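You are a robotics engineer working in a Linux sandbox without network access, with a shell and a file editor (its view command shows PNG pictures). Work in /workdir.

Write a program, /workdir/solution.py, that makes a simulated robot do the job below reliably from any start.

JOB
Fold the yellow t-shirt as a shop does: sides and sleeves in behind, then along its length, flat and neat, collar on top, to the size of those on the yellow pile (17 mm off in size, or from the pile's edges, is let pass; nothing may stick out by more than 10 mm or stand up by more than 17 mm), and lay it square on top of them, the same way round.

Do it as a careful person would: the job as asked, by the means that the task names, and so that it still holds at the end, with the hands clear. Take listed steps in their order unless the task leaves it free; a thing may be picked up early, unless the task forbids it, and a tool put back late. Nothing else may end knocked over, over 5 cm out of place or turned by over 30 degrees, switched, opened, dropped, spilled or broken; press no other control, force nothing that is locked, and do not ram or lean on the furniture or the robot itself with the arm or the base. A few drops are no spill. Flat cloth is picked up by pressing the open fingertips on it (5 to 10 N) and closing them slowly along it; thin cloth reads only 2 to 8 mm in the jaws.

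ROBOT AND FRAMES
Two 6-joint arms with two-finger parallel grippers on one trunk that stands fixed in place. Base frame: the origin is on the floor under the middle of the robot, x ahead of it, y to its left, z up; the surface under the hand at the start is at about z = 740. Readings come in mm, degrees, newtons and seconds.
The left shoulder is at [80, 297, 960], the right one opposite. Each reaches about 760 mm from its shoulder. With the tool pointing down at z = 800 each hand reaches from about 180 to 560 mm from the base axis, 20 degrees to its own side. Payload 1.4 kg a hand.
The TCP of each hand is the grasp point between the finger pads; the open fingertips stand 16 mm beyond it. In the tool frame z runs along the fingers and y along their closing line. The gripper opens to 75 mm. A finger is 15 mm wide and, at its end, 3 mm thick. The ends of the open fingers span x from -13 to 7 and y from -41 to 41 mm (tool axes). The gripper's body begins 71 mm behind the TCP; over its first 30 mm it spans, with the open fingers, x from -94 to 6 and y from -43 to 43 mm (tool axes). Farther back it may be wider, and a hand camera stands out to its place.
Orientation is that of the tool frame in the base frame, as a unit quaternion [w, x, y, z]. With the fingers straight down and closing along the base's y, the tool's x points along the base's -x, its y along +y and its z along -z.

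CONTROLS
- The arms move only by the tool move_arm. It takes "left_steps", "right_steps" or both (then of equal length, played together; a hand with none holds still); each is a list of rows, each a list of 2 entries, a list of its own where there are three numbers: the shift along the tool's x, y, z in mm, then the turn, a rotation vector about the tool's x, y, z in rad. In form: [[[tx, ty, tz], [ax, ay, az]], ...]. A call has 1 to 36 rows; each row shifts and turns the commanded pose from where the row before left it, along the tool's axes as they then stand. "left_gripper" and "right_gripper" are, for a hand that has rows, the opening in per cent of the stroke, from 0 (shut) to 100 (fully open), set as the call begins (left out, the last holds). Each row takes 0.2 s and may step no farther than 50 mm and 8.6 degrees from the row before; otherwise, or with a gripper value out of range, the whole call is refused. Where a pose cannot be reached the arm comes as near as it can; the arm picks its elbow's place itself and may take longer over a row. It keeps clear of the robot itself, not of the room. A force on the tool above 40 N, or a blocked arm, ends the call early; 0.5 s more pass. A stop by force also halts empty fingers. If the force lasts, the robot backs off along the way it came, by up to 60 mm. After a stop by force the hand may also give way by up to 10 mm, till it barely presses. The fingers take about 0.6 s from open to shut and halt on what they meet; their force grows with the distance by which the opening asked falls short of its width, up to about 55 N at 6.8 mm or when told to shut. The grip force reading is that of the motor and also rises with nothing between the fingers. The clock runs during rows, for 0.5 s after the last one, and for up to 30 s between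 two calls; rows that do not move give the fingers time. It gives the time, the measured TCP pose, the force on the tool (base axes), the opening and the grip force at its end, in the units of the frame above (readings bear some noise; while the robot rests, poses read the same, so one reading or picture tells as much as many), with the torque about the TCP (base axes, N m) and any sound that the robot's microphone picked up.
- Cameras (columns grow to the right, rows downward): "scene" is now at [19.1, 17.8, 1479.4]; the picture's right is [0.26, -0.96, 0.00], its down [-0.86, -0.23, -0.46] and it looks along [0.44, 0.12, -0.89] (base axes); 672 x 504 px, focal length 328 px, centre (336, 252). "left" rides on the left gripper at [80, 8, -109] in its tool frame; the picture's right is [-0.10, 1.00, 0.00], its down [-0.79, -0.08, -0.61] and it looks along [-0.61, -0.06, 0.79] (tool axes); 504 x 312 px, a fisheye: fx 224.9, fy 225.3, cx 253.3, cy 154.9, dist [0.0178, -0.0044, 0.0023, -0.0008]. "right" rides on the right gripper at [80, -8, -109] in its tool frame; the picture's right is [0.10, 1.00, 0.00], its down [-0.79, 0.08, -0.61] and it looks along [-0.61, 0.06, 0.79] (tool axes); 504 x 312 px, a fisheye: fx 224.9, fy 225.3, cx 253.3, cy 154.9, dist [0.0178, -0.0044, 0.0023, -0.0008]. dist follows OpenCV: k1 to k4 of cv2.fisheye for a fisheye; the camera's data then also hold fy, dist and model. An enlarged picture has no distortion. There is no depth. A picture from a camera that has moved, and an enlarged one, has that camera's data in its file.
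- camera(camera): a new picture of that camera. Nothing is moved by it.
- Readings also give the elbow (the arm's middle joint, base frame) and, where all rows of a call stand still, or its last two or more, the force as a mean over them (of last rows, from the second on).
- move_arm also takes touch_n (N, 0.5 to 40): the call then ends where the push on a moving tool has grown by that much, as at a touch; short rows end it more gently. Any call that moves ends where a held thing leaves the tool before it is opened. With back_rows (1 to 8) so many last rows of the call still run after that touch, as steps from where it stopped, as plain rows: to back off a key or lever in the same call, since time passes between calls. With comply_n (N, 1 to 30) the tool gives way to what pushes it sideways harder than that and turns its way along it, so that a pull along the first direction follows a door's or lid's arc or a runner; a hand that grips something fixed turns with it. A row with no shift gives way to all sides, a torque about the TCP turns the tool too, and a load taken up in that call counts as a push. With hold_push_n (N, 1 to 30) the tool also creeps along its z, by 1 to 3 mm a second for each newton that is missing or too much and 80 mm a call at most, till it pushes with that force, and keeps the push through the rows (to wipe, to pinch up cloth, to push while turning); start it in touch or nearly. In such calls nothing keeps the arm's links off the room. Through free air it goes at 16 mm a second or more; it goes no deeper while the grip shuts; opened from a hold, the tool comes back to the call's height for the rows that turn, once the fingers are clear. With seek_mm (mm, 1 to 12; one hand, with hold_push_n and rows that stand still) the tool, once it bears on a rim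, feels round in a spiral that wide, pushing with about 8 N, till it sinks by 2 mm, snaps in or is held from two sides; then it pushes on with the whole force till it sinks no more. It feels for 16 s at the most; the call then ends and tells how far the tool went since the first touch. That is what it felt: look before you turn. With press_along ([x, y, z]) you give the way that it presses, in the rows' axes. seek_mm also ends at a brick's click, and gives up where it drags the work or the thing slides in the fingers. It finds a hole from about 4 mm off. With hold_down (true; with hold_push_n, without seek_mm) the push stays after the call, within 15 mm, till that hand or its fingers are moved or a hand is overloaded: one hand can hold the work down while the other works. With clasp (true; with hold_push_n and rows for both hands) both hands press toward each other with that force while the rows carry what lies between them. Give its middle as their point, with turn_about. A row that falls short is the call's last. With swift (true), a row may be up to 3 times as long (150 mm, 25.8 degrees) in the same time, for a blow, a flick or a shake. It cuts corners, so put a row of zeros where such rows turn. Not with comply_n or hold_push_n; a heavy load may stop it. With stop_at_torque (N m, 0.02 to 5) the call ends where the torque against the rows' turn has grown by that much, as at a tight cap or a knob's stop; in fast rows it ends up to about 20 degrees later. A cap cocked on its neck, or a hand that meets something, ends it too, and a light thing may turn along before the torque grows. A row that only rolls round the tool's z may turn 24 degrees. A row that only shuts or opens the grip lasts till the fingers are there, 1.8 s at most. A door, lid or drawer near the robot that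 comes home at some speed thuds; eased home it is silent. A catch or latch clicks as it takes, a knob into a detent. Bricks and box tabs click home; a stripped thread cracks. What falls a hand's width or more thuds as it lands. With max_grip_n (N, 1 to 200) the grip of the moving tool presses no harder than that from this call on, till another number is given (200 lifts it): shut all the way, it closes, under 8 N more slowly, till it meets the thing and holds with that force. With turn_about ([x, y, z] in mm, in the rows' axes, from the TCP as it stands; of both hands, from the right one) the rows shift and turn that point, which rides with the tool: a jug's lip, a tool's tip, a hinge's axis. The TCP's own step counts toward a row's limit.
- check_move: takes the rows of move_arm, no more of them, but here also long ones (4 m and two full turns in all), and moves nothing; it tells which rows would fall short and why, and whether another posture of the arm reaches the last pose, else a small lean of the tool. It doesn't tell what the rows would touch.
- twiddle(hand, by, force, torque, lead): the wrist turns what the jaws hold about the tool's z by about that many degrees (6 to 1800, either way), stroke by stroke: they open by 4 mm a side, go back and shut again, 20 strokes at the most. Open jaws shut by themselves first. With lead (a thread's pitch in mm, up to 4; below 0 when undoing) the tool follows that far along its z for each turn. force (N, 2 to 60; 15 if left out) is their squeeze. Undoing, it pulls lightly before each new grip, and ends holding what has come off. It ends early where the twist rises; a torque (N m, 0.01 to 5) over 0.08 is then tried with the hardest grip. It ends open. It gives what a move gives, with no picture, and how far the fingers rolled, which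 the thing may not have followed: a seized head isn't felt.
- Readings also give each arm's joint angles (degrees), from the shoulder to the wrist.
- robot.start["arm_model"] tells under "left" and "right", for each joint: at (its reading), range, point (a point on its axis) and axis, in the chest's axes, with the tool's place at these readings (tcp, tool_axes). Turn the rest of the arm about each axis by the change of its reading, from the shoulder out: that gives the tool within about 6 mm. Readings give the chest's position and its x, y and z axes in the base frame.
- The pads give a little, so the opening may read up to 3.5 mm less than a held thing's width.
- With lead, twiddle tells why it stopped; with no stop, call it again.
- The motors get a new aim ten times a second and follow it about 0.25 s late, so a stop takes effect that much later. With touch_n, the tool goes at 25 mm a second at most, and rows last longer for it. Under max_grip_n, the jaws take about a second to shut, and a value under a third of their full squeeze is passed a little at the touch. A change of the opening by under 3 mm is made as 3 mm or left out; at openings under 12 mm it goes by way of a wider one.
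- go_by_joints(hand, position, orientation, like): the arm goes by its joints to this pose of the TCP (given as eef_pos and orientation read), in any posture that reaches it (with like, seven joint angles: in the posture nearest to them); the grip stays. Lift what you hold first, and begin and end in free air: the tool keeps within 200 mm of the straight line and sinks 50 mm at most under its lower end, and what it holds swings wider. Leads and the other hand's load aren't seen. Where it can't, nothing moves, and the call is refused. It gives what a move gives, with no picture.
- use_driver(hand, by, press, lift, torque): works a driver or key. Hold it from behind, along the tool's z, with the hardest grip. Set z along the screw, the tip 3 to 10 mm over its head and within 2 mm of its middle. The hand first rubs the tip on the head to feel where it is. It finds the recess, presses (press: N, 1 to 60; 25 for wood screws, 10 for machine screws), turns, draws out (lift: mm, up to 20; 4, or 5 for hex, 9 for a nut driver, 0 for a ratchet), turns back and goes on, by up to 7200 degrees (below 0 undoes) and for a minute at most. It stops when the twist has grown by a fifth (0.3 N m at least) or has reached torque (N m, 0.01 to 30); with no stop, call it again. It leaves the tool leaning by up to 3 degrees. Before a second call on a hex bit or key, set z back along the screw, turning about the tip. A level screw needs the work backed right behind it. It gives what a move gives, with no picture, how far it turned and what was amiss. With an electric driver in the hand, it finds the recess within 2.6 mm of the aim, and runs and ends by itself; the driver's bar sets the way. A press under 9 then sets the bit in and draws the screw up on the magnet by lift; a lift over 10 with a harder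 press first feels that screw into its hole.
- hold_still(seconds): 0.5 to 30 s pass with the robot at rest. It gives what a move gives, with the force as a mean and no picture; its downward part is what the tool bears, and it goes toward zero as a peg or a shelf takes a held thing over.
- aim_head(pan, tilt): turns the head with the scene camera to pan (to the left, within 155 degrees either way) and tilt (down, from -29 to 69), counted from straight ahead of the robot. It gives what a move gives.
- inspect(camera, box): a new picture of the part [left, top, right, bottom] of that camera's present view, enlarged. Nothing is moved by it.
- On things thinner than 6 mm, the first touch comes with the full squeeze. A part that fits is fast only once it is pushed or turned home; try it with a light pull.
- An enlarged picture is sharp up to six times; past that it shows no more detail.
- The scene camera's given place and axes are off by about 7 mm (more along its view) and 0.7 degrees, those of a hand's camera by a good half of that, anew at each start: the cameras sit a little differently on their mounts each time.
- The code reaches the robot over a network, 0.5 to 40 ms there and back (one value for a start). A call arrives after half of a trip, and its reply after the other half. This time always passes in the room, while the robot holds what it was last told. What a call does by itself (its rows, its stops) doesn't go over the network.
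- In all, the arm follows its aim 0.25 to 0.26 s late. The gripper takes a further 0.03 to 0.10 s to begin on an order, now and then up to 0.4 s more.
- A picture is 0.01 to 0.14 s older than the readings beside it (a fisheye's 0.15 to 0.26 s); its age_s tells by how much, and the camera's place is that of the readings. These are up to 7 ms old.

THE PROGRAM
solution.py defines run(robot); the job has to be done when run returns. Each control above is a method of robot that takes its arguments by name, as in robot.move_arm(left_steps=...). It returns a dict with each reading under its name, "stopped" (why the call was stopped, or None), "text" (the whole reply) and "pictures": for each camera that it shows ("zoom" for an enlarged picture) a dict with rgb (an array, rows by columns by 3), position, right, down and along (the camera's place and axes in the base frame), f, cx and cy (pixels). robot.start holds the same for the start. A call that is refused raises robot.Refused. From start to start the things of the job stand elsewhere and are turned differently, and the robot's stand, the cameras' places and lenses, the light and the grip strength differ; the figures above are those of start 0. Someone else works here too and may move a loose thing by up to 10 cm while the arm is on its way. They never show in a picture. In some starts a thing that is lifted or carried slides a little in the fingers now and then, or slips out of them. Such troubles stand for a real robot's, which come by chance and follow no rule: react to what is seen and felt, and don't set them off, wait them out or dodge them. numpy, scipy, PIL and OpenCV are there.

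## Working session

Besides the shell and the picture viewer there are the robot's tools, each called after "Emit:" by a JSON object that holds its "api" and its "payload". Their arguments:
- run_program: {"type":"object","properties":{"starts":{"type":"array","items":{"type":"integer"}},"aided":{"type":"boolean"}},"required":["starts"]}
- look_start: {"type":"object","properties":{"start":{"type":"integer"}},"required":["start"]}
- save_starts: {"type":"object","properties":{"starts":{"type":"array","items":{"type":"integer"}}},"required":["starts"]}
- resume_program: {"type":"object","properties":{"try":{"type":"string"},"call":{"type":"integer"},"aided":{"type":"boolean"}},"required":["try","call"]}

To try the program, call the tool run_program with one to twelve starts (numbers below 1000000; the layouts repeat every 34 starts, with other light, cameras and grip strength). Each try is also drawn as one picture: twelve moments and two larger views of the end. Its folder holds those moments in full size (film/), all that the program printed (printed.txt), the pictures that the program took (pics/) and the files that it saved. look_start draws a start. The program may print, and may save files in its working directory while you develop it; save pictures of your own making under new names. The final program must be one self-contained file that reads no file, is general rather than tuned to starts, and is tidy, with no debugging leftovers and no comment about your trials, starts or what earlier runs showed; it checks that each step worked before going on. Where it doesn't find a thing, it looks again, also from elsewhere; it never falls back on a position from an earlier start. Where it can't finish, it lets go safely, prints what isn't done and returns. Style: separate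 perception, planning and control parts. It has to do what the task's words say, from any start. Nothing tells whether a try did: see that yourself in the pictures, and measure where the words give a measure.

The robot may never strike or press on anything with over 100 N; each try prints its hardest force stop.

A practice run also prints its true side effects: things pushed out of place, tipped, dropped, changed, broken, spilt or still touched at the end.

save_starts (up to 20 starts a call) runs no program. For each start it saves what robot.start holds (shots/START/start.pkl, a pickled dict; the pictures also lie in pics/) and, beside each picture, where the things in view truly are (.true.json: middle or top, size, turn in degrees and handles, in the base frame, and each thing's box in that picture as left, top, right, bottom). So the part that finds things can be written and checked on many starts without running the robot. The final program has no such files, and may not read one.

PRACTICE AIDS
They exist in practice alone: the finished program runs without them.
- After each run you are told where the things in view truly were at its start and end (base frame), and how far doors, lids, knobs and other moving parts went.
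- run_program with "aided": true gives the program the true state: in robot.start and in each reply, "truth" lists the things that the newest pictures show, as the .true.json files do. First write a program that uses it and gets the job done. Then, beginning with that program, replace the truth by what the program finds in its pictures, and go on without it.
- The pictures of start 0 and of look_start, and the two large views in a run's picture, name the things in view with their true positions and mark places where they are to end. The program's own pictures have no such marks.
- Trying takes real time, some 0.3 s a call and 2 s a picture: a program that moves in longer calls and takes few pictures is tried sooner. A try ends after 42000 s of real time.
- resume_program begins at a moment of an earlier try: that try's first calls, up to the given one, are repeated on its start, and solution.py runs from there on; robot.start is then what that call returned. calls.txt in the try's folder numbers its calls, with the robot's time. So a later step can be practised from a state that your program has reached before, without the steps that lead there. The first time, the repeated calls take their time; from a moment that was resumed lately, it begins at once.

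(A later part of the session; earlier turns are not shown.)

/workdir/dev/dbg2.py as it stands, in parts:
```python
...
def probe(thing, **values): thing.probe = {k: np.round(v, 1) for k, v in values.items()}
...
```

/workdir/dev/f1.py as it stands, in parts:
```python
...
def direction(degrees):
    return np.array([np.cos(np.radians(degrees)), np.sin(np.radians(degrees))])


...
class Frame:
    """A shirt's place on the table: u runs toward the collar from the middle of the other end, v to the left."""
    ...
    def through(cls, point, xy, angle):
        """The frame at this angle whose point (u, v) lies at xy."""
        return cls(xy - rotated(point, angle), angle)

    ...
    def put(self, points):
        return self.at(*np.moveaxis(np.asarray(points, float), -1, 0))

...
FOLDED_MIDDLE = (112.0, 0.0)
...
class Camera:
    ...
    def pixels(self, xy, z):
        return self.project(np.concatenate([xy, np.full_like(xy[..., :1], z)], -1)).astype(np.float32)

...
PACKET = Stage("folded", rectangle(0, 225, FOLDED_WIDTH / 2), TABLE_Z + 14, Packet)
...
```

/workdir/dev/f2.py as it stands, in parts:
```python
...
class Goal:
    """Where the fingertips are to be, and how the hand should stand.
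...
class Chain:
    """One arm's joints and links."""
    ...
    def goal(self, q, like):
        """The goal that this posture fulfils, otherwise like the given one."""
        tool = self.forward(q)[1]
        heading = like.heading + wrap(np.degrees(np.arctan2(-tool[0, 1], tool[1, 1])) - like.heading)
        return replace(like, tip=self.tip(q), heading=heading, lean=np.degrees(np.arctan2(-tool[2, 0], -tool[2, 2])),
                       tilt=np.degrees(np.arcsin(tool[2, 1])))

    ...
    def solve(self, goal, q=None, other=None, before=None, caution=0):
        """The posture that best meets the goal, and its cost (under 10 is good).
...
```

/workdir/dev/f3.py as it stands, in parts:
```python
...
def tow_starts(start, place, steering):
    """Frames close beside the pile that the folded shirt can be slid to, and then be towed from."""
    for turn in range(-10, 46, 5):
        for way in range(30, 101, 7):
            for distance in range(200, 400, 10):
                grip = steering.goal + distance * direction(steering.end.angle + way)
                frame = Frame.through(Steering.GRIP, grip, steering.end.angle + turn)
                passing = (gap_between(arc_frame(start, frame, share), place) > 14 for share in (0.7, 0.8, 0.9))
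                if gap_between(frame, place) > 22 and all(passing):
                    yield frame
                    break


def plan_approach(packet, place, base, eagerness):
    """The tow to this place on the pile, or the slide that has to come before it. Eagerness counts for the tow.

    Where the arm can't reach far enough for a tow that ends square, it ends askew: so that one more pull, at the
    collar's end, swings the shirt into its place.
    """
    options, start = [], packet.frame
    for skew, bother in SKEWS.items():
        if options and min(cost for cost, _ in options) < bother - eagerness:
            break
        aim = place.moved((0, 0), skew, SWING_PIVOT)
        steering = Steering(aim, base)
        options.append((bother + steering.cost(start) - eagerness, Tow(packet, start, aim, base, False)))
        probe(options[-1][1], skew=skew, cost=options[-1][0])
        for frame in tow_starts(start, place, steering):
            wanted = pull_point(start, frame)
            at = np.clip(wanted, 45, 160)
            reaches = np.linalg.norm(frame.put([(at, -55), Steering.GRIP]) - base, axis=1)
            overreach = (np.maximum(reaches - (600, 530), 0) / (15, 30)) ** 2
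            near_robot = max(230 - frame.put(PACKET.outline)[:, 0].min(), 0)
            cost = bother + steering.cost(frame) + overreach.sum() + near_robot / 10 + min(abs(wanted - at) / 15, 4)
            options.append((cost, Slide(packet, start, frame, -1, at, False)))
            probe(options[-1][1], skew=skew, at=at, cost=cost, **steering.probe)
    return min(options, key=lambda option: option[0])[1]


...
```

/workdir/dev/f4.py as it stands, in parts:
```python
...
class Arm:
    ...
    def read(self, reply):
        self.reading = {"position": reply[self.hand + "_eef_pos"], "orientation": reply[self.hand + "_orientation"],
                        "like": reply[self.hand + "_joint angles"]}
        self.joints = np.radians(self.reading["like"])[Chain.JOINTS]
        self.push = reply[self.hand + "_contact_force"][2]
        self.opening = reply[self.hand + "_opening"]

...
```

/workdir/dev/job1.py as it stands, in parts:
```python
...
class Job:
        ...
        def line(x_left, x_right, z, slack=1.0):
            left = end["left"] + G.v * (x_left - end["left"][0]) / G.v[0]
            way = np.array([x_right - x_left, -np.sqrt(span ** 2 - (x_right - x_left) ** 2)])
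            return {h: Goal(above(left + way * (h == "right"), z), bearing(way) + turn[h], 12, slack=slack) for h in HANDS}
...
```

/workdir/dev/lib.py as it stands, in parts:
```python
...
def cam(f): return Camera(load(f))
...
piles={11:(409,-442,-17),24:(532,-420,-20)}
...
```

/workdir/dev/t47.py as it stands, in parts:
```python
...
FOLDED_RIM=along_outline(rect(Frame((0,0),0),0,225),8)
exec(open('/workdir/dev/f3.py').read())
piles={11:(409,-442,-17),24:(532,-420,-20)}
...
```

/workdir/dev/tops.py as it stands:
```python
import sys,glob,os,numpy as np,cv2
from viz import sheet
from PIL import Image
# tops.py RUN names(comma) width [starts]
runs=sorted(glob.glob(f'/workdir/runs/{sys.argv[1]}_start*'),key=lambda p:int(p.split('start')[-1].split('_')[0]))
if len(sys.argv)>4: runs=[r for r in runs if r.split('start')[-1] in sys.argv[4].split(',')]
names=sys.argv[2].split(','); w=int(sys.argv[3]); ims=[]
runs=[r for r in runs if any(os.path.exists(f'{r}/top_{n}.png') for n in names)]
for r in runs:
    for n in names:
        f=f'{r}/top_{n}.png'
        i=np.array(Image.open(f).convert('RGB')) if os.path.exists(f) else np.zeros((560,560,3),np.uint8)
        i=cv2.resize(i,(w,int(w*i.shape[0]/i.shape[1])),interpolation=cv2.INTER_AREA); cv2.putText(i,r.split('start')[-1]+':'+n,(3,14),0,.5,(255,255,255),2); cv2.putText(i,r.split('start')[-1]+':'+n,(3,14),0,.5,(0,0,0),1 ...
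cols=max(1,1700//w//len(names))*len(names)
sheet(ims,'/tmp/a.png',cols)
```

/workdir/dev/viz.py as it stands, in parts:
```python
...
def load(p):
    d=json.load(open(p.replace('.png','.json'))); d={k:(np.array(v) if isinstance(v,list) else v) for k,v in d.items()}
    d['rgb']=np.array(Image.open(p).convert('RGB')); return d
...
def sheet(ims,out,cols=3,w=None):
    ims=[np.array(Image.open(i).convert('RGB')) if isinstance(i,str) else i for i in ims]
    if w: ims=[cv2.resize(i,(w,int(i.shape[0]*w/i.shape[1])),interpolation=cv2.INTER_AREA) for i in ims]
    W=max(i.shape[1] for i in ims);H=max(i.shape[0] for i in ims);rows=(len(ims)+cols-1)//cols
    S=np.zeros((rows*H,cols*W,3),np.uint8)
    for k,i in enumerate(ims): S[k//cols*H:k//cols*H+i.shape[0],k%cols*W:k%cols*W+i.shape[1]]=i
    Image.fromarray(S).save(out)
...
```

View /tmp/b.png

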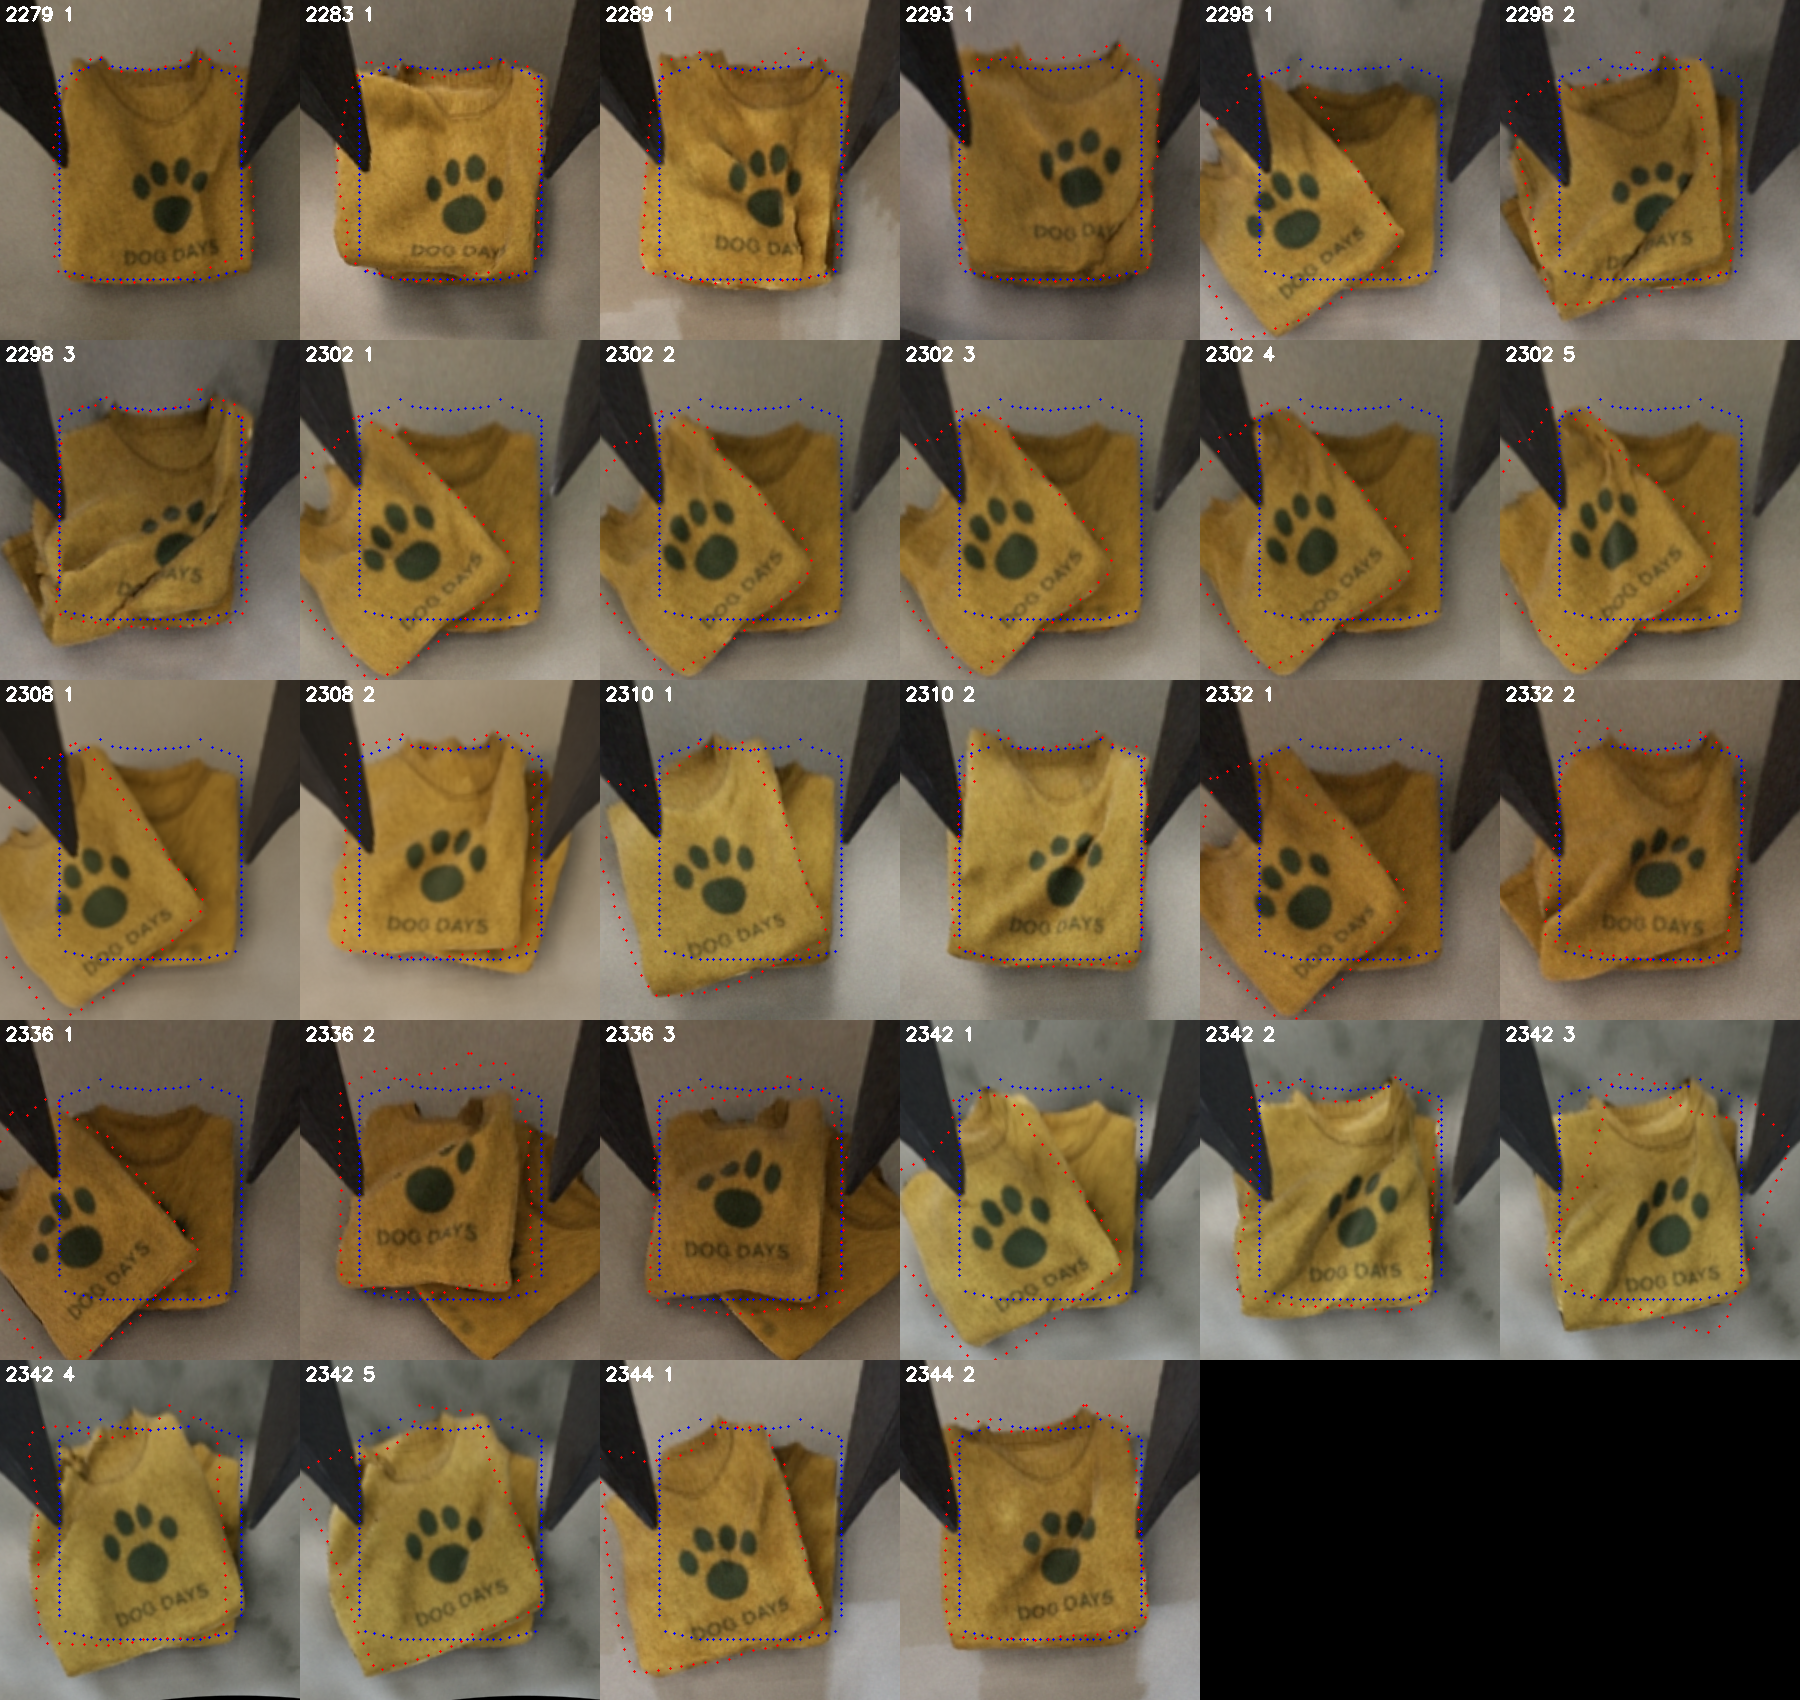

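View /tmp/a.png

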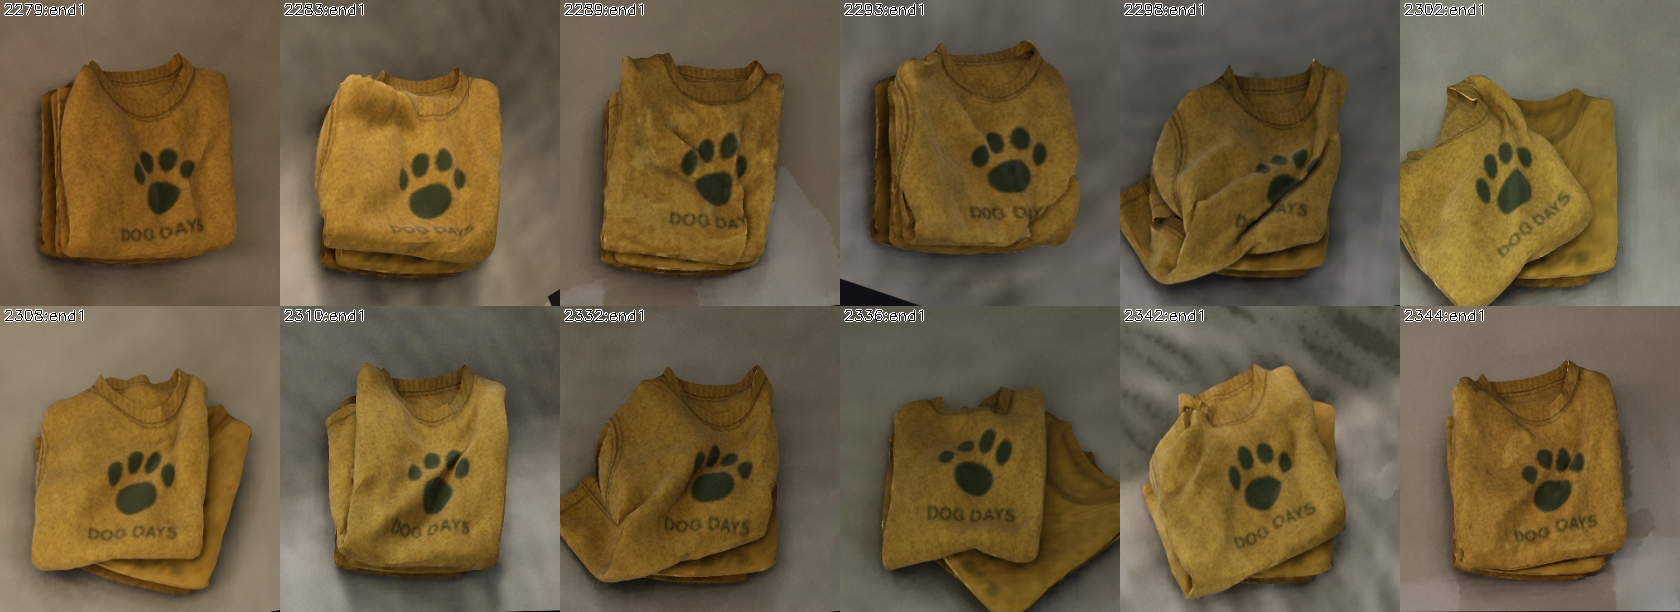

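```bash
cd /workdir; cat dev/t60.py; cat dev/lib.py
```

```text
exec(open('/workdir/dev/lib.py').read())
import time
base=np.array([60.,-300])
class P: 
    length=229
    def side_at(s,side,u): return 94.5*side
P=P()
for k in sorted(piles):
  x,y,a=piles[k]; place=Frame.through(FOLDED_MIDDLE,np.array([x,y]),a); P.frame=Frame.through(FOLDED_MIDDLE,np.array([422.,52]),24)
  t=time.time(); p=plan_approach(P,place,base,2.5); t=time.time()-t
  o=f"{k} {piles[k]} {type(p).__name__} skew {p.probe['skew']} cost {p.probe['cost']} t {t:.1f}"
  if isinstance(p,Slide):
    o+=f" at {p.probe['at']} to {p.end.put(FOLDED_MIDDLE)} {p.end.angle:.0f}"; P.frame=p.end; p=plan_approach(P,place,base,6.5); o+=f" | {type(p).__name__} {p.probe}"
  if p.probe['skew']:
    n=plan_nudge(P,p.place,place,base); o+=f" | {type(n).__name__} {p.place.local(n.pinches['right'].goal.tip[:2])} -> {offset(n.end,place)}"
  print(o)
import sys,os,glob,json,re,pickle
os.makedirs('/tmp/work',exist_ok=True); os.chdir('/tmp/work'); open('log.txt','w')
for _f in ('f1','f2','f3','f4','f5','dbg2'): exec(compile(open(f'/workdir/dev/{_f}.py').read(),_f+'.py','exec'))
sys.path.insert(0,'/workdir/dev')
from viz import sheet, load
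def cam(f): return Camera(load(f))
def camd(d):
    c=Camera.__new__(Camera); c.__dict__.update(d); return c
def runs(run): return sorted(glob.glob(f'/workdir/runs/{run}_start*'),key=lambda p:int(p.split('start')[-1].split('_')[0]))
piles={11:(409,-442,-17),24:(532,-420,-20)}
for _s in range(34):
    _t=[x for x in json.load(open(f'/workdir/shots/{_s}/pics/000_scene.true.json'))['things'] if 'folded' in x['name']]
    if _t: _t=max(_t,key=lambda x:x['centre'][2]); piles[_s]=(*_t['centre'][:2],_t['yaw']+90)
```

```bash
cd /workdir
cd dev; python3 t60.py | cut -c1-200; cat > t64.py <<'E'
exec(open('/workdir/dev/lib.py').read())
st=pickle.load(open('/workdir/shots/20/start.pkl','rb')); C=Chain(st,'right'); print(C.base)
for z,tilt in ((748,14),(762,18),(840,24)):
  for lean in (10,22,33):
    out=[]
    for r in (520,560,600,620,640,660,680,700):
        tip=np.r_[C.base+r*direction(8),z]
        g=Goal(tip,15,lean,tilt,floor=756 if z>750 else 776,firm=z>750)
        q,c=C.solve(g); s=C.goal(q,g); out.append(f"{r}:{c:.0f}/l{s.lean:.0f}/e{np.linalg.norm(s.tip-tip):.0f}")
    print(z,lean,' '.join(out))
E
python3 t64.py
```

```text
0 (367.0, -370.0, 20.0) Slide skew 0 cost 0.3 t 1.0 at 88.0 to [488.4 -86.1] 45 | Tow {'skew': 0, 'cost': -6.2}
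1 (373.0, -417.0, 1.0) Slide skew 0 cost 0.3 t 1.0 at 119.3 to [ 580.2 -188.1] 26 | Tow {'skew': 0, 'cost': -6.2}
2 (404.0, -302.0, -13.0) Slide skew 0 cost 2.4 t 1.0 at 132.5 to [602.1 -87.5] 32 | Tow {'skew': 0, 'cost': -5.1}
3 (370.0, -378.0, 6.0) Slide skew 0 cost 0.3 t 0.9 at 116.9 to [ 556.4 -131.9] 31 | Tow {'skew': 0, 'cost': -6.2}
4 (422.0, -376.0, 16.0) Slide skew 0 cost 0.3 t 0.9 at 112.5 to [ 562.9 -101.3] 41 | Tow {'skew': 0, 'cost': -6.2}
5 (370.0, -526.0, -18.0) Slide skew 0 cost 0.4 t 0.9 at 130.9 to [ 622.1 -348. ] 2 | Tow {'skew': 0, 'cost': -6.1}
6 (324.0, -461.0, 28.0) Tow skew 0 cost 0.3 t 0.9
7 (309.0, -401.0, -27.0) Slide skew 0 cost 0.3 t 0.9 at 135.5 to [ 599.4 -296.1] -2 | Tow {'skew': 0, 'cost': -6.2}
8 (395.0, -349.0, 0.0) Slide skew 0 cost 0.3 t 1.1 at 127.4 to [ 598.2 -121.8] 30 | Tow {'skew': 0, 'cost': -6.2}
9 (368.0, -305.0, 12.0) Slide skew 0 cost 0.3 t 1.1 at 119.2 to [527.7 -40.8] 37 | Tow {'skew': 0, 'cost': -6.2}
10 (317.0, -292.0, 30.0) Tow skew 0 cost -1.0 t 1.1
11 (409, -442, -17) Slide skew 0 cost 1.5 t 1.1 at 118.6 to [ 621.5 -241.8] 28 | Tow {'skew': 0, 'cost': -5.1}
12 (365.0, -348.0, -20.0) Slide skew 0 cost 0.4 t 1.1 at 155.7 to [ 619.8 -188.6] -5 | Tow {'skew': 0, 'cost': -6.1}
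13 (319.0, -362.0, -2.0) Slide skew 0 cost 0.3 t 1.1 at 119.3 to [ 537.9 -144.2] 23 | Tow {'skew': 0, 'cost': -6.2}
14 (275.0, -351.0, 3.0) Slide skew 0 cost 0.3 t 0.9 at 101.0 to [ 474.1 -115. ] 28 | Tow {'skew': 0, 'cost': -6.2}
15 (363.0, -464.0, 18.0) Slide skew 0 cost 0.3 t 0.7 at 86.7 to [ 494.2 -184.5] 43 | Tow {'skew': 0, 'cost': -6.2}
16 (479.0, -476.0, 14.0) Slide skew 0 cost 0.4 t 0.7 at 114.9 to [ 598.4 -191.4] 34 | Tow {'skew': 0, 'cost': -6.1}
17 (371.0, -486.0, 28.0) Slide skew 0 cost 0.3 t 0.8 at 62.7 to [ 451.7 -188. ] 53 | Tow {'skew': 0, 'cost': -6.2}
18 (396.0, -285.0, 4.0) Slide skew 0 cost 0.4 t 0.8 at 144.7 to [555.1 -23.4] 29 | Tow {'skew': 0, 'cost': -6.1}
19 (380.0, -452.0, -28.0) Slide skew 0 cost 1.4 t 0.9 at 123.6 to [ 626.8 -296.1] 17 | Tow {'skew': 0, 'cost': -5.1}
20 (526.0, -349.0, -16.0) Slide skew 35 cost 9.1 t 2.7 at 149.0 to [ 598.1 -102.1] 14 | Tow {'skew': 35, 'cost': 2.3} | Slide [160.  -78.6] -> (array([ 2.1, -5.2]), 0.6225322921506233)
21 (310.0, -425.0, -20.0) Slide skew 0 cost 0.3 t 0.7 at 128.8 to [ 585.5 -285.5] 5 | Tow {'skew': 0, 'cost': -6.2}
22 (328.0, -383.0, 3.0) Slide skew 0 cost 0.3 t 0.7 at 111.8 to [ 527.1 -147. ] 28 | Tow {'skew': 0, 'cost': -6.2}
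23 (363.0, -329.0, 2.0) Slide skew 0 cost 0.3 t 0.7 at 128.9 to [566.2 -96.5] 27 | Tow {'skew': 0, 'cost': -6.2}
24 (532, -420, -20) Slide skew 35 cost 8.9 t 2.7 at 141.9 to [ 621.2 -178.7] 10 | Tow {'skew': 35, 'cost': 2.3} | Slide [160.  -78.6] -> (array([ 2.1, -5.2]), 0.6225322921506233)
25 (354.0, -352.0, -14.0) Slide skew 0 cost 0.3 t 0.7 at 138.8 to [ 613.4 -184.5] 11 | Tow {'skew': 0, 'cost': -6.2}
26 (308.0, -332.0, 14.0) Tow skew 0 cost -0.2 t 0.7
27 (406.0, -446.0, 0.0) Slide skew 0 cost 0.3 t 0.7 at 122.4 to [ 617.1 -220.7] 25 | Tow {'skew': 0, 'cost': -6.2}
28 (313.0, -513.0, 6.0) Slide skew 0 cost 0.3 t 0.7 at 96.0 to [ 499.4 -266.9] 31 | Tow {'skew': 0, 'cost': -6.2}
29 (337.0, -453.0, -1.0) Slide skew 0 cost 0.3 t 0.8 at 112.6 to [ 552.  -231.5] 24 | Tow {'skew': 0, 'cost': -6.2}
30 (484.0, -344.0, -20.0) Slide skew 27 cost 7.8 t 2.7 at 160.0 to [ 610.8 -132. ] -3 | Tow {'skew': 27, 'cost': 0.8} | Slide [160.  -78.6] -> (array([ 1.5, -5.2]), 0.35746252641672527)
31 (364.0, -472.0, 26.0) Slide skew 0 cost 0.3 t 0.8 at 66.2 to [ 455. -177.] 51 | Tow {'skew': 0, 'cost': -6.2}
32 (452.0, -307.0, -12.0) Slide skew 18 cost 5.9 t 2.8 at 135.8 to [589.4 -67.4] 31 | Tow {'skew': 18, 'cost': -1.1} | Slide [160.  -78.6] -> (array([ 0.9, -5.6]), -0.04817054662092346)
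33 (321.0, -425.0, -24.0) Slide skew 0 cost 0.3 t 0.8 at 133.0 to [ 605.5 -305.1] 1 | Tow {'skew': 0, 'cost': -6.2}
[  60.  -299.9]
748 10 520:0/l12/e0 560:0/l19/e0 600:1/l28/e0 620:2/l32/e0 640:36/l34/e0 660:181/l37/e1 680:539/l40/e2 700:1184/l43/e3
748 22 520:0/l22/e0 560:0/l23/e0 600:0/l28/e0 620:1/l32/e0 640:34/l34/e0 660:179/l37/e1 680:537/l40/e2 700:1181/l43/e3
748 33 520:0/l32/e0 560:0/l32/e0 600:0/l32/e0 620:0/l32/e0 640:33/l34/e0 660:177/l37/e1 680:535/l40/e2 700:1180/l43/e3
762 10 520:0/l11/e0 560:4/l20/e0 600:14/l29/e0 620:21/l33/e0 640:30/l37/e0 660:40/l42/e0 680:51/l47/e0 700:133/l50/e1
762 22 520:0/l22/e0 560:0/l22/e0 600:2/l29/e0 620:5/l34/e0 640:11/l38/e0 660:18/l43/e0 680:27/l47/e0 700:106/l50/e1
762 33 520:0/l33/e0 560:0/l33/e0 600:0/l33/e0 620:0/l33/e0 640:1/l38/e0 660:4/l43/e0 680:10/l47/e0 700:85/l50/e1
840 10 520:1/l16/e0 560:9/l25/e0 600:21/l33/e0 620:30/l37/e0 640:39/l42/e0 660:49/l46/e0 680:61/l50/e0 700:73/l55/e0
840 22 520:0/l22/e0 560:0/l25/e0 600:5/l34/e0 620:10/l38/e0 640:16/l42/e0 660:24/l47/e0 680:34/l51/e0 700:45/l56/e0
840 33 520:0/l33/e0 560:0/l33/e0 600:0/l33/e0 620:1/l37/e0 640:3/l42/e0 660:7/l47/e0 680:14/l52/e0 700:22/l57/e0
```

View /workdir/runs/034_start2336/film.png

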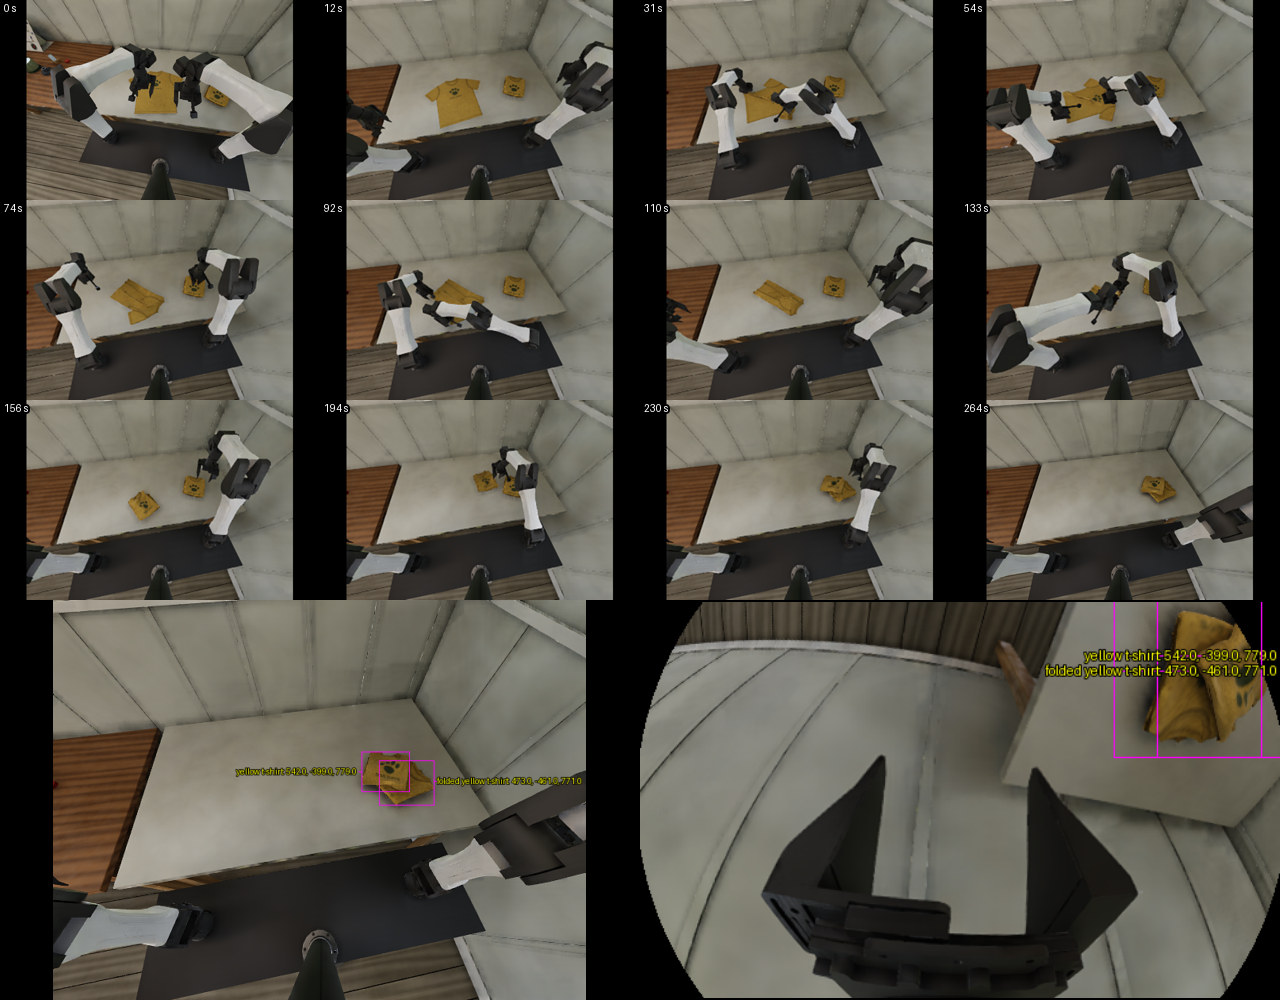

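```bash
cd /workdir/dev; cat > t65.py <<'E'
exec(open('/workdir/dev/lib.py').read())
src=open('/workdir/dev/f3.py').read()
base=np.array([60.,-300])
class P: 
    length=229
    def side_at(s,side,u): return 94.5*side
P=P()
for lim in ((600,530,575),(640,570,620),(665,590,650),(680,605,680)):
  s=src.replace("(600, 530)",str(lim[:2])).replace("- 575",f"- {lim[2]}").replace("range(-10, 46, 5)","range(-10, 66, 5)")
  exec(s); print(lim)
  for k in (20,24,30,32):
    o=''
    for skew in (0,10,18):
      SKEWS={skew:0}
      x,y,a=piles[k]; place=Frame.through(FOLDED_MIDDLE,np.array([x,y]),a); P.frame=Frame.through(FOLDED_MIDDLE,np.array([422.,52]),24)
      p=plan_approach(P,place,base,-100)
      g=p.end.put([(p.probe['at'],-55),(50,-70)]); r=np.linalg.norm(g-base,axis=1)
      print(f"  {k} skew {skew} cost {p.probe['cost']} at {p.probe['at']} to {p.end.put(FOLDED_MIDDLE)} {p.end.angle:.0f} r {r.round()} xmax {p.end.put(PACKET.outline)[:,0].max():.0f} miss {p.probe['miss']} slip {p.probe['slip'].round()} over {p.probe['over']}")
E
python3 t65.py; cat > t66.py <<'E'
exec(open('/workdir/dev/lib.py').read())
ims=[]
for s in (2298,2302,2308,2310):
    f=sorted(glob.glob(f'/workdir/runs/034_start{s}/pics/*_scene.png'))[-1]; c=cam(f)
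    X,Y=np.meshgrid(np.arange(1100,100,-2.5),np.arange(400,-800,-2.5),indexing='ij')
    im=cv2.remap(c.rgb,c.pixels(np.stack([X,Y],-1),740),None,cv2.INTER_LINEAR)
    for x in (800,900,1000): cv2.line(im,(0,int((1100-x)/2.5)),(30,int((1100-x)/2.5)),(255,0,0),1)
    ims.append(im)
sheet(ims,'/tmp/a.png',4)
E
python3 t66.py
```

```text
(600, 530, 575)
  20 skew 0 cost 38.9 at 160.0 to [ 688.  -173.9] -16 r [662. 554.] xmax 823 miss 5.5 slip [ 58.  46.  29.   5. -25. -44.] over 0.0
  20 skew 10 cost 17.5 at 160.0 to [ 678.2 -173.1] -16 r [652. 545.] xmax 813 miss 2.1 slip [ 31.  34.  28.  16.  -4. -25.] over 0.0
  20 skew 18 cost 10.9 at 160.0 to [ 650.  -143.6] -8 r [637. 528.] xmax 775 miss 2.6 slip [ 31.  35.  29.  16.  -4. -25.] over 0.0
  24 skew 0 cost 45.2 at 160.0 to [ 705.9 -256.6] -20 r [673. 564.] xmax 844 miss 5.5 slip [ 58.  46.  29.   5. -25. -44.] over 0.0
  24 skew 10 cost 22.6 at 160.0 to [ 696.1 -255.2] -20 r [663. 554.] xmax 835 miss 2.1 slip [ 31.  34.  28.  16.  -4. -25.] over 0.0
  24 skew 18 cost 13.4 at 160.0 to [ 670.1 -223.8] -12 r [646. 535.] xmax 800 miss 2.6 slip [ 31.  35.  29.  16.  -4. -25.] over 0.0
  30 skew 0 cost 23.1 at 160.0 to [ 669.3 -181.8] -25 r [631. 530.] xmax 812 miss 5.6 slip [ 49.  47.  35.  14. -16. -40.] over 0.0
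  30 skew 10 cost 6.3 at 160.0 to [ 648.1 -179.2] -20 r [617. 512.] xmax 787 miss 2.1 slip [ 31.  34.  28.  16.  -4. -25.] over 0.0
  30 skew 18 cost 4.8 at 160.0 to [ 622.1 -147.8] -12 r [604. 496.] xmax 752 miss 2.6 slip [ 31.  35.  29.  16.  -4. -25.] over 0.0
  32 skew 0 cost 8.7 at 160.0 to [ 653.9 -138.5] -22 r [625. 524.] xmax 794 miss 0.5 slip [ 29.  32.  27.  15.  -2. -21.] over 0.0
  32 skew 10 cost 3.2 at 160.0 to [ 626.4 -127.2] -12 r [612. 505.] xmax 757 miss -0.9 slip [12. 13. 12. 10.  7.  3.] over 0.0
  32 skew 18 cost 0.9 at 135.8 to [589.4 -67.4] 31 r [611. 531.] xmax 735 miss 0.7 slip [ -5. -10. -15. -19. -21. -21.] over 0.0
(640, 570, 620)
  20 skew 0 cost 22.1 at 160.0 to [ 699.5 -174.2] -21 r [667. 563.] xmax 839 miss 5.6 slip [ 49.  47.  35.  14. -16. -40.] over 0.0
  20 skew 10 cost 5.9 at 160.0 to [ 678.2 -173.1] -16 r [652. 545.] xmax 813 miss 2.1 slip [ 31.  34.  28.  16.  -4. -25.] over 0.0
  20 skew 18 cost 4.5 at 160.0 to [ 677.4 -153.9] -8 r [663. 553.] xmax 802 miss -0.5 slip [12. 13. 12.  9.  6.  3.] over 0.0
  24 skew 0 cost 24.4 at 160.0 to [ 717.3 -257.8] -25 r [678. 572.] xmax 860 miss 5.6 slip [ 49.  47.  35.  14. -16. -40.] over 0.0
  24 skew 10 cost 6.8 at 160.0 to [ 696.1 -255.2] -20 r [663. 554.] xmax 835 miss 2.1 slip [ 31.  34.  28.  16.  -4. -25.] over 0.0
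  24 skew 18 cost 4.2 at 160.0 to [ 670.1 -223.8] -12 r [646. 535.] xmax 800 miss 2.6 slip [ 31.  35.  29.  16.  -4. -25.] over 0.0
  30 skew 0 cost 8.3 at 160.0 to [ 707.3 -205.3] -30 r [662. 562.] xmax 852 miss 0.5 slip [ 29.  32.  27.  15.  -2. -21.] over 0.0
  30 skew 10 cost 3.3 at 160.0 to [ 681.8 -190.2] -20 r [649. 543.] xmax 820 miss -0.9 slip [12. 13. 12. 10.  7.  3.] over 0.0
  30 skew 18 cost 1.3 at 160.0 to [ 639.1 -135.6] 3 r [640. 529.] xmax 757 miss 0.1 slip [ 25.  16.   5.  -6. -16. -26.] over 0.0
  32 skew 0 cost 2.9 at 132.1 to [638.2 -88.2] 38 r [653. 585.] xmax 785 miss 0.5 slip [ -3. -12. -23. -31. -34. -32.] over 0.0
  32 skew 10 cost 1.0 at 160.0 to [618.2 -80.6] 13 r [642. 532.] xmax 750 miss 0.3 slip [ 18.   8.  -2. -12. -20. -25.] over 0.0
  32 skew 18 cost 0.0 at 150.1 to [605.1 -71.8] 21 r [630. 531.] xmax 744 miss 0.5 slip [-12. -10.  -9.  -9.  -9.  -8.] over 0.0
(665, 590, 650)
  20 skew 0 cost 11.6 at 160.0 to [ 739.1 -195. ] -26 r [699. 597.] xmax 882 miss 0.5 slip [ 29.  32.  27.  15.  -2. -21.] over 0.0
  20 skew 10 cost 4.9 at 160.0 to [ 712.6 -181.8] -16 r [686. 578.] xmax 847 miss -0.9 slip [12. 13. 12. 10.  7.  3.] over 0.0
  20 skew 18 cost 1.5 at 160.0 to [ 666.2 -130.3] 7 r [672. 561.] xmax 790 miss 0.1 slip [ 25.  16.   5.  -6. -16. -26.] over 0.0
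  24 skew 0 cost 15.1 at 131.8 to [ 711.1 -203.8] 30 r [698. 632.] xmax 856 miss 2.7 slip [ 12.   1. -14. -31. -43. -45.] over 0.0
  24 skew 10 cost 4.5 at 160.0 to [ 696.1 -255.2] -20 r [663. 554.] xmax 835 miss 2.1 slip [ 31.  34.  28.  16.  -4. -25.] over 0.0
  24 skew 18 cost 1.4 at 153.3 to [ 687.1 -211.6] 3 r [672. 569.] xmax 805 miss 0.1 slip [ 25.  16.   5.  -6. -16. -26.] over 0.0
  30 skew 0 cost 5.3 at 160.0 to [ 696.7 -183.3] -15 r [671. 562.] xmax 830 miss 1.2 slip [ 36.  27.  15.  -1. -19. -33.] over 0.0
  30 skew 10 cost 1.6 at 160.0 to [ 678.1 -153.6] 0 r [672. 561.] xmax 791 miss 0.3 slip [ 17.  11.   3.  -7. -16. -24.] over 0.0
  30 skew 18 cost 0.2 at 148.9 to [ 661.  -128.8] 18 r [666. 570.] xmax 798 miss 0.8 slip [ -8. -10. -12. -14. -15. -15.] over 0.0
  32 skew 0 cost 1.4 at 138.6 to [646.3 -89.1] 33 r [663. 585.] xmax 793 miss 0.7 slip [ -2. -10. -20. -27. -31. -30.] over 0.0
  32 skew 10 cost 0.4 at 152.0 to [649.1 -83.6] 23 r [672. 574.] xmax 790 miss -0.1 slip [-23. -16. -11. -10. -10. -11.] over 0.0
  32 skew 18 cost 0.0 at 150.1 to [605.1 -71.8] 21 r [630. 531.] xmax 744 miss 0.5 slip [-12. -10.  -9.  -9.  -9.  -8.] over 0.0
(680, 605, 680)
  20 skew 0 cost 8.0 at 160.0 to [ 739.1 -195. ] -26 r [699. 597.] xmax 882 miss 0.5 slip [ 29.  32.  27.  15.  -2. -21.] over 0.0
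  20 skew 10 cost 3.2 at 160.0 to [ 712.6 -181.8] -16 r [686. 578.] xmax 847 miss -0.9 slip [12. 13. 12. 10.  7.  3.] over 0.0
  20 skew 18 cost 0.7 at 143.6 to [ 679.8 -119.6] 27 r [689. 603.] xmax 823 miss 0.7 slip [ -5. -10. -15. -19. -21. -21.] over 0.0
  24 skew 0 cost 9.7 at 160.0 to [ 755.3 -281.3] -30 r [711. 607.] xmax 900 miss 0.5 slip [ 29.  32.  27.  15.  -2. -21.] over 0.0
  24 skew 10 cost 3.5 at 160.0 to [ 729.8 -266.2] -20 r [697. 588.] xmax 868 miss -0.9 slip [12. 13. 12. 10.  7.  3.] over 0.0
  24 skew 18 cost 0.8 at 137.1 to [ 701.4 -201.9] 23 r [688. 612.] xmax 842 miss 0.7 slip [ -5. -10. -15. -19. -21. -21.] over 0.0
  30 skew 0 cost 3.3 at 131.7 to [ 690.8 -152. ] 35 r [688. 623.] xmax 838 miss 1.1 slip [ -8. -15. -24. -32. -36. -35.] over 0.0
  30 skew 10 cost 1.2 at 160.0 to [ 680.1 -142.9] 5 r [681. 570.] xmax 801 miss 0.3 slip [ 18.   8.  -2. -12. -20. -25.] over 0.0
  30 skew 18 cost 0.0 at 154.9 to [ 668.4 -132.4] 13 r [674. 570.] xmax 800 miss 0.5 slip [-12. -10.  -9.  -9.  -9.  -8.] over 0.0
  32 skew 0 cost 1.0 at 147.6 to [662.8 -85.3] 28 r [685. 594.] xmax 807 miss 0.5 slip [  2.  -9. -19. -25. -26. -23.] over 0.0
  32 skew 10 cost 0.1 at 158.8 to [656.7 -86.5] 18 r [681. 574.] xmax 793 miss 0.1 slip [-18. -15. -11.  -9.  -7.  -4.] over 0.0
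  32 skew 18 cost 0.0 at 150.1 to [605.1 -71.8] 21 r [630. 531.] xmax 744 miss 0.5 slip [-12. -10.  -9.  -9.  -9.  -8.] over 0.0
```

View /tmp/a.png

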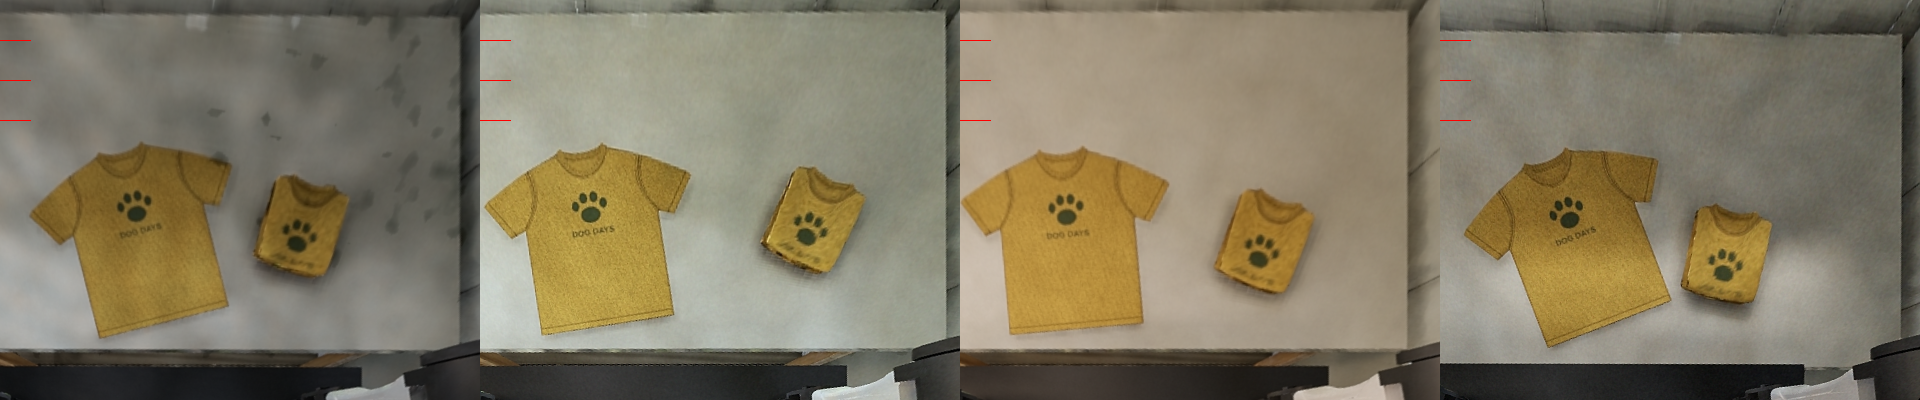

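```bash
cd /workdir/dev; for d in ../runs/034_start*; do echo "$(basename $d) $(grep -h ridges $d/log.txt) | $(grep -hE '^folded on both' $d/log.txt | grep -oE 'end [0-9]+ width [0-9]+') | $(grep -c MISSED $d/log.txt)"; done; python3 tops.py 034 flap1,strip1,packet1 185
```

```text
034_start2279   ridges 12 R 129 | end 430 width 178 | 1
034_start2283   ridges 25 R 114 | end 434 width 174 | 2
034_start2289   ridges 13 R 128 | end 430 width 177 | 1
034_start2293   ridges 3 R 138 | end 435 width 180 | 0
034_start2298   ridges 22 R 119 | end 428 width 177 | 0
034_start2302   ridges 10 R 131 | end 432 width 173 | 9
034_start2308   ridges 10 R 131 | end 438 width 179 | 0
034_start2310   ridges 2 R 139 | end 430 width 178 | 1
034_start2332   ridges 0 R 144 | end 431 width 179 | 2
034_start2336   ridges 12 R 129 | end 422 width 183 | 1
034_start2342   ridges 25 R 114 | end 429 width 174 | 1
034_start2344   ridges 3 R 138 | end 430 width 182 | 1
```

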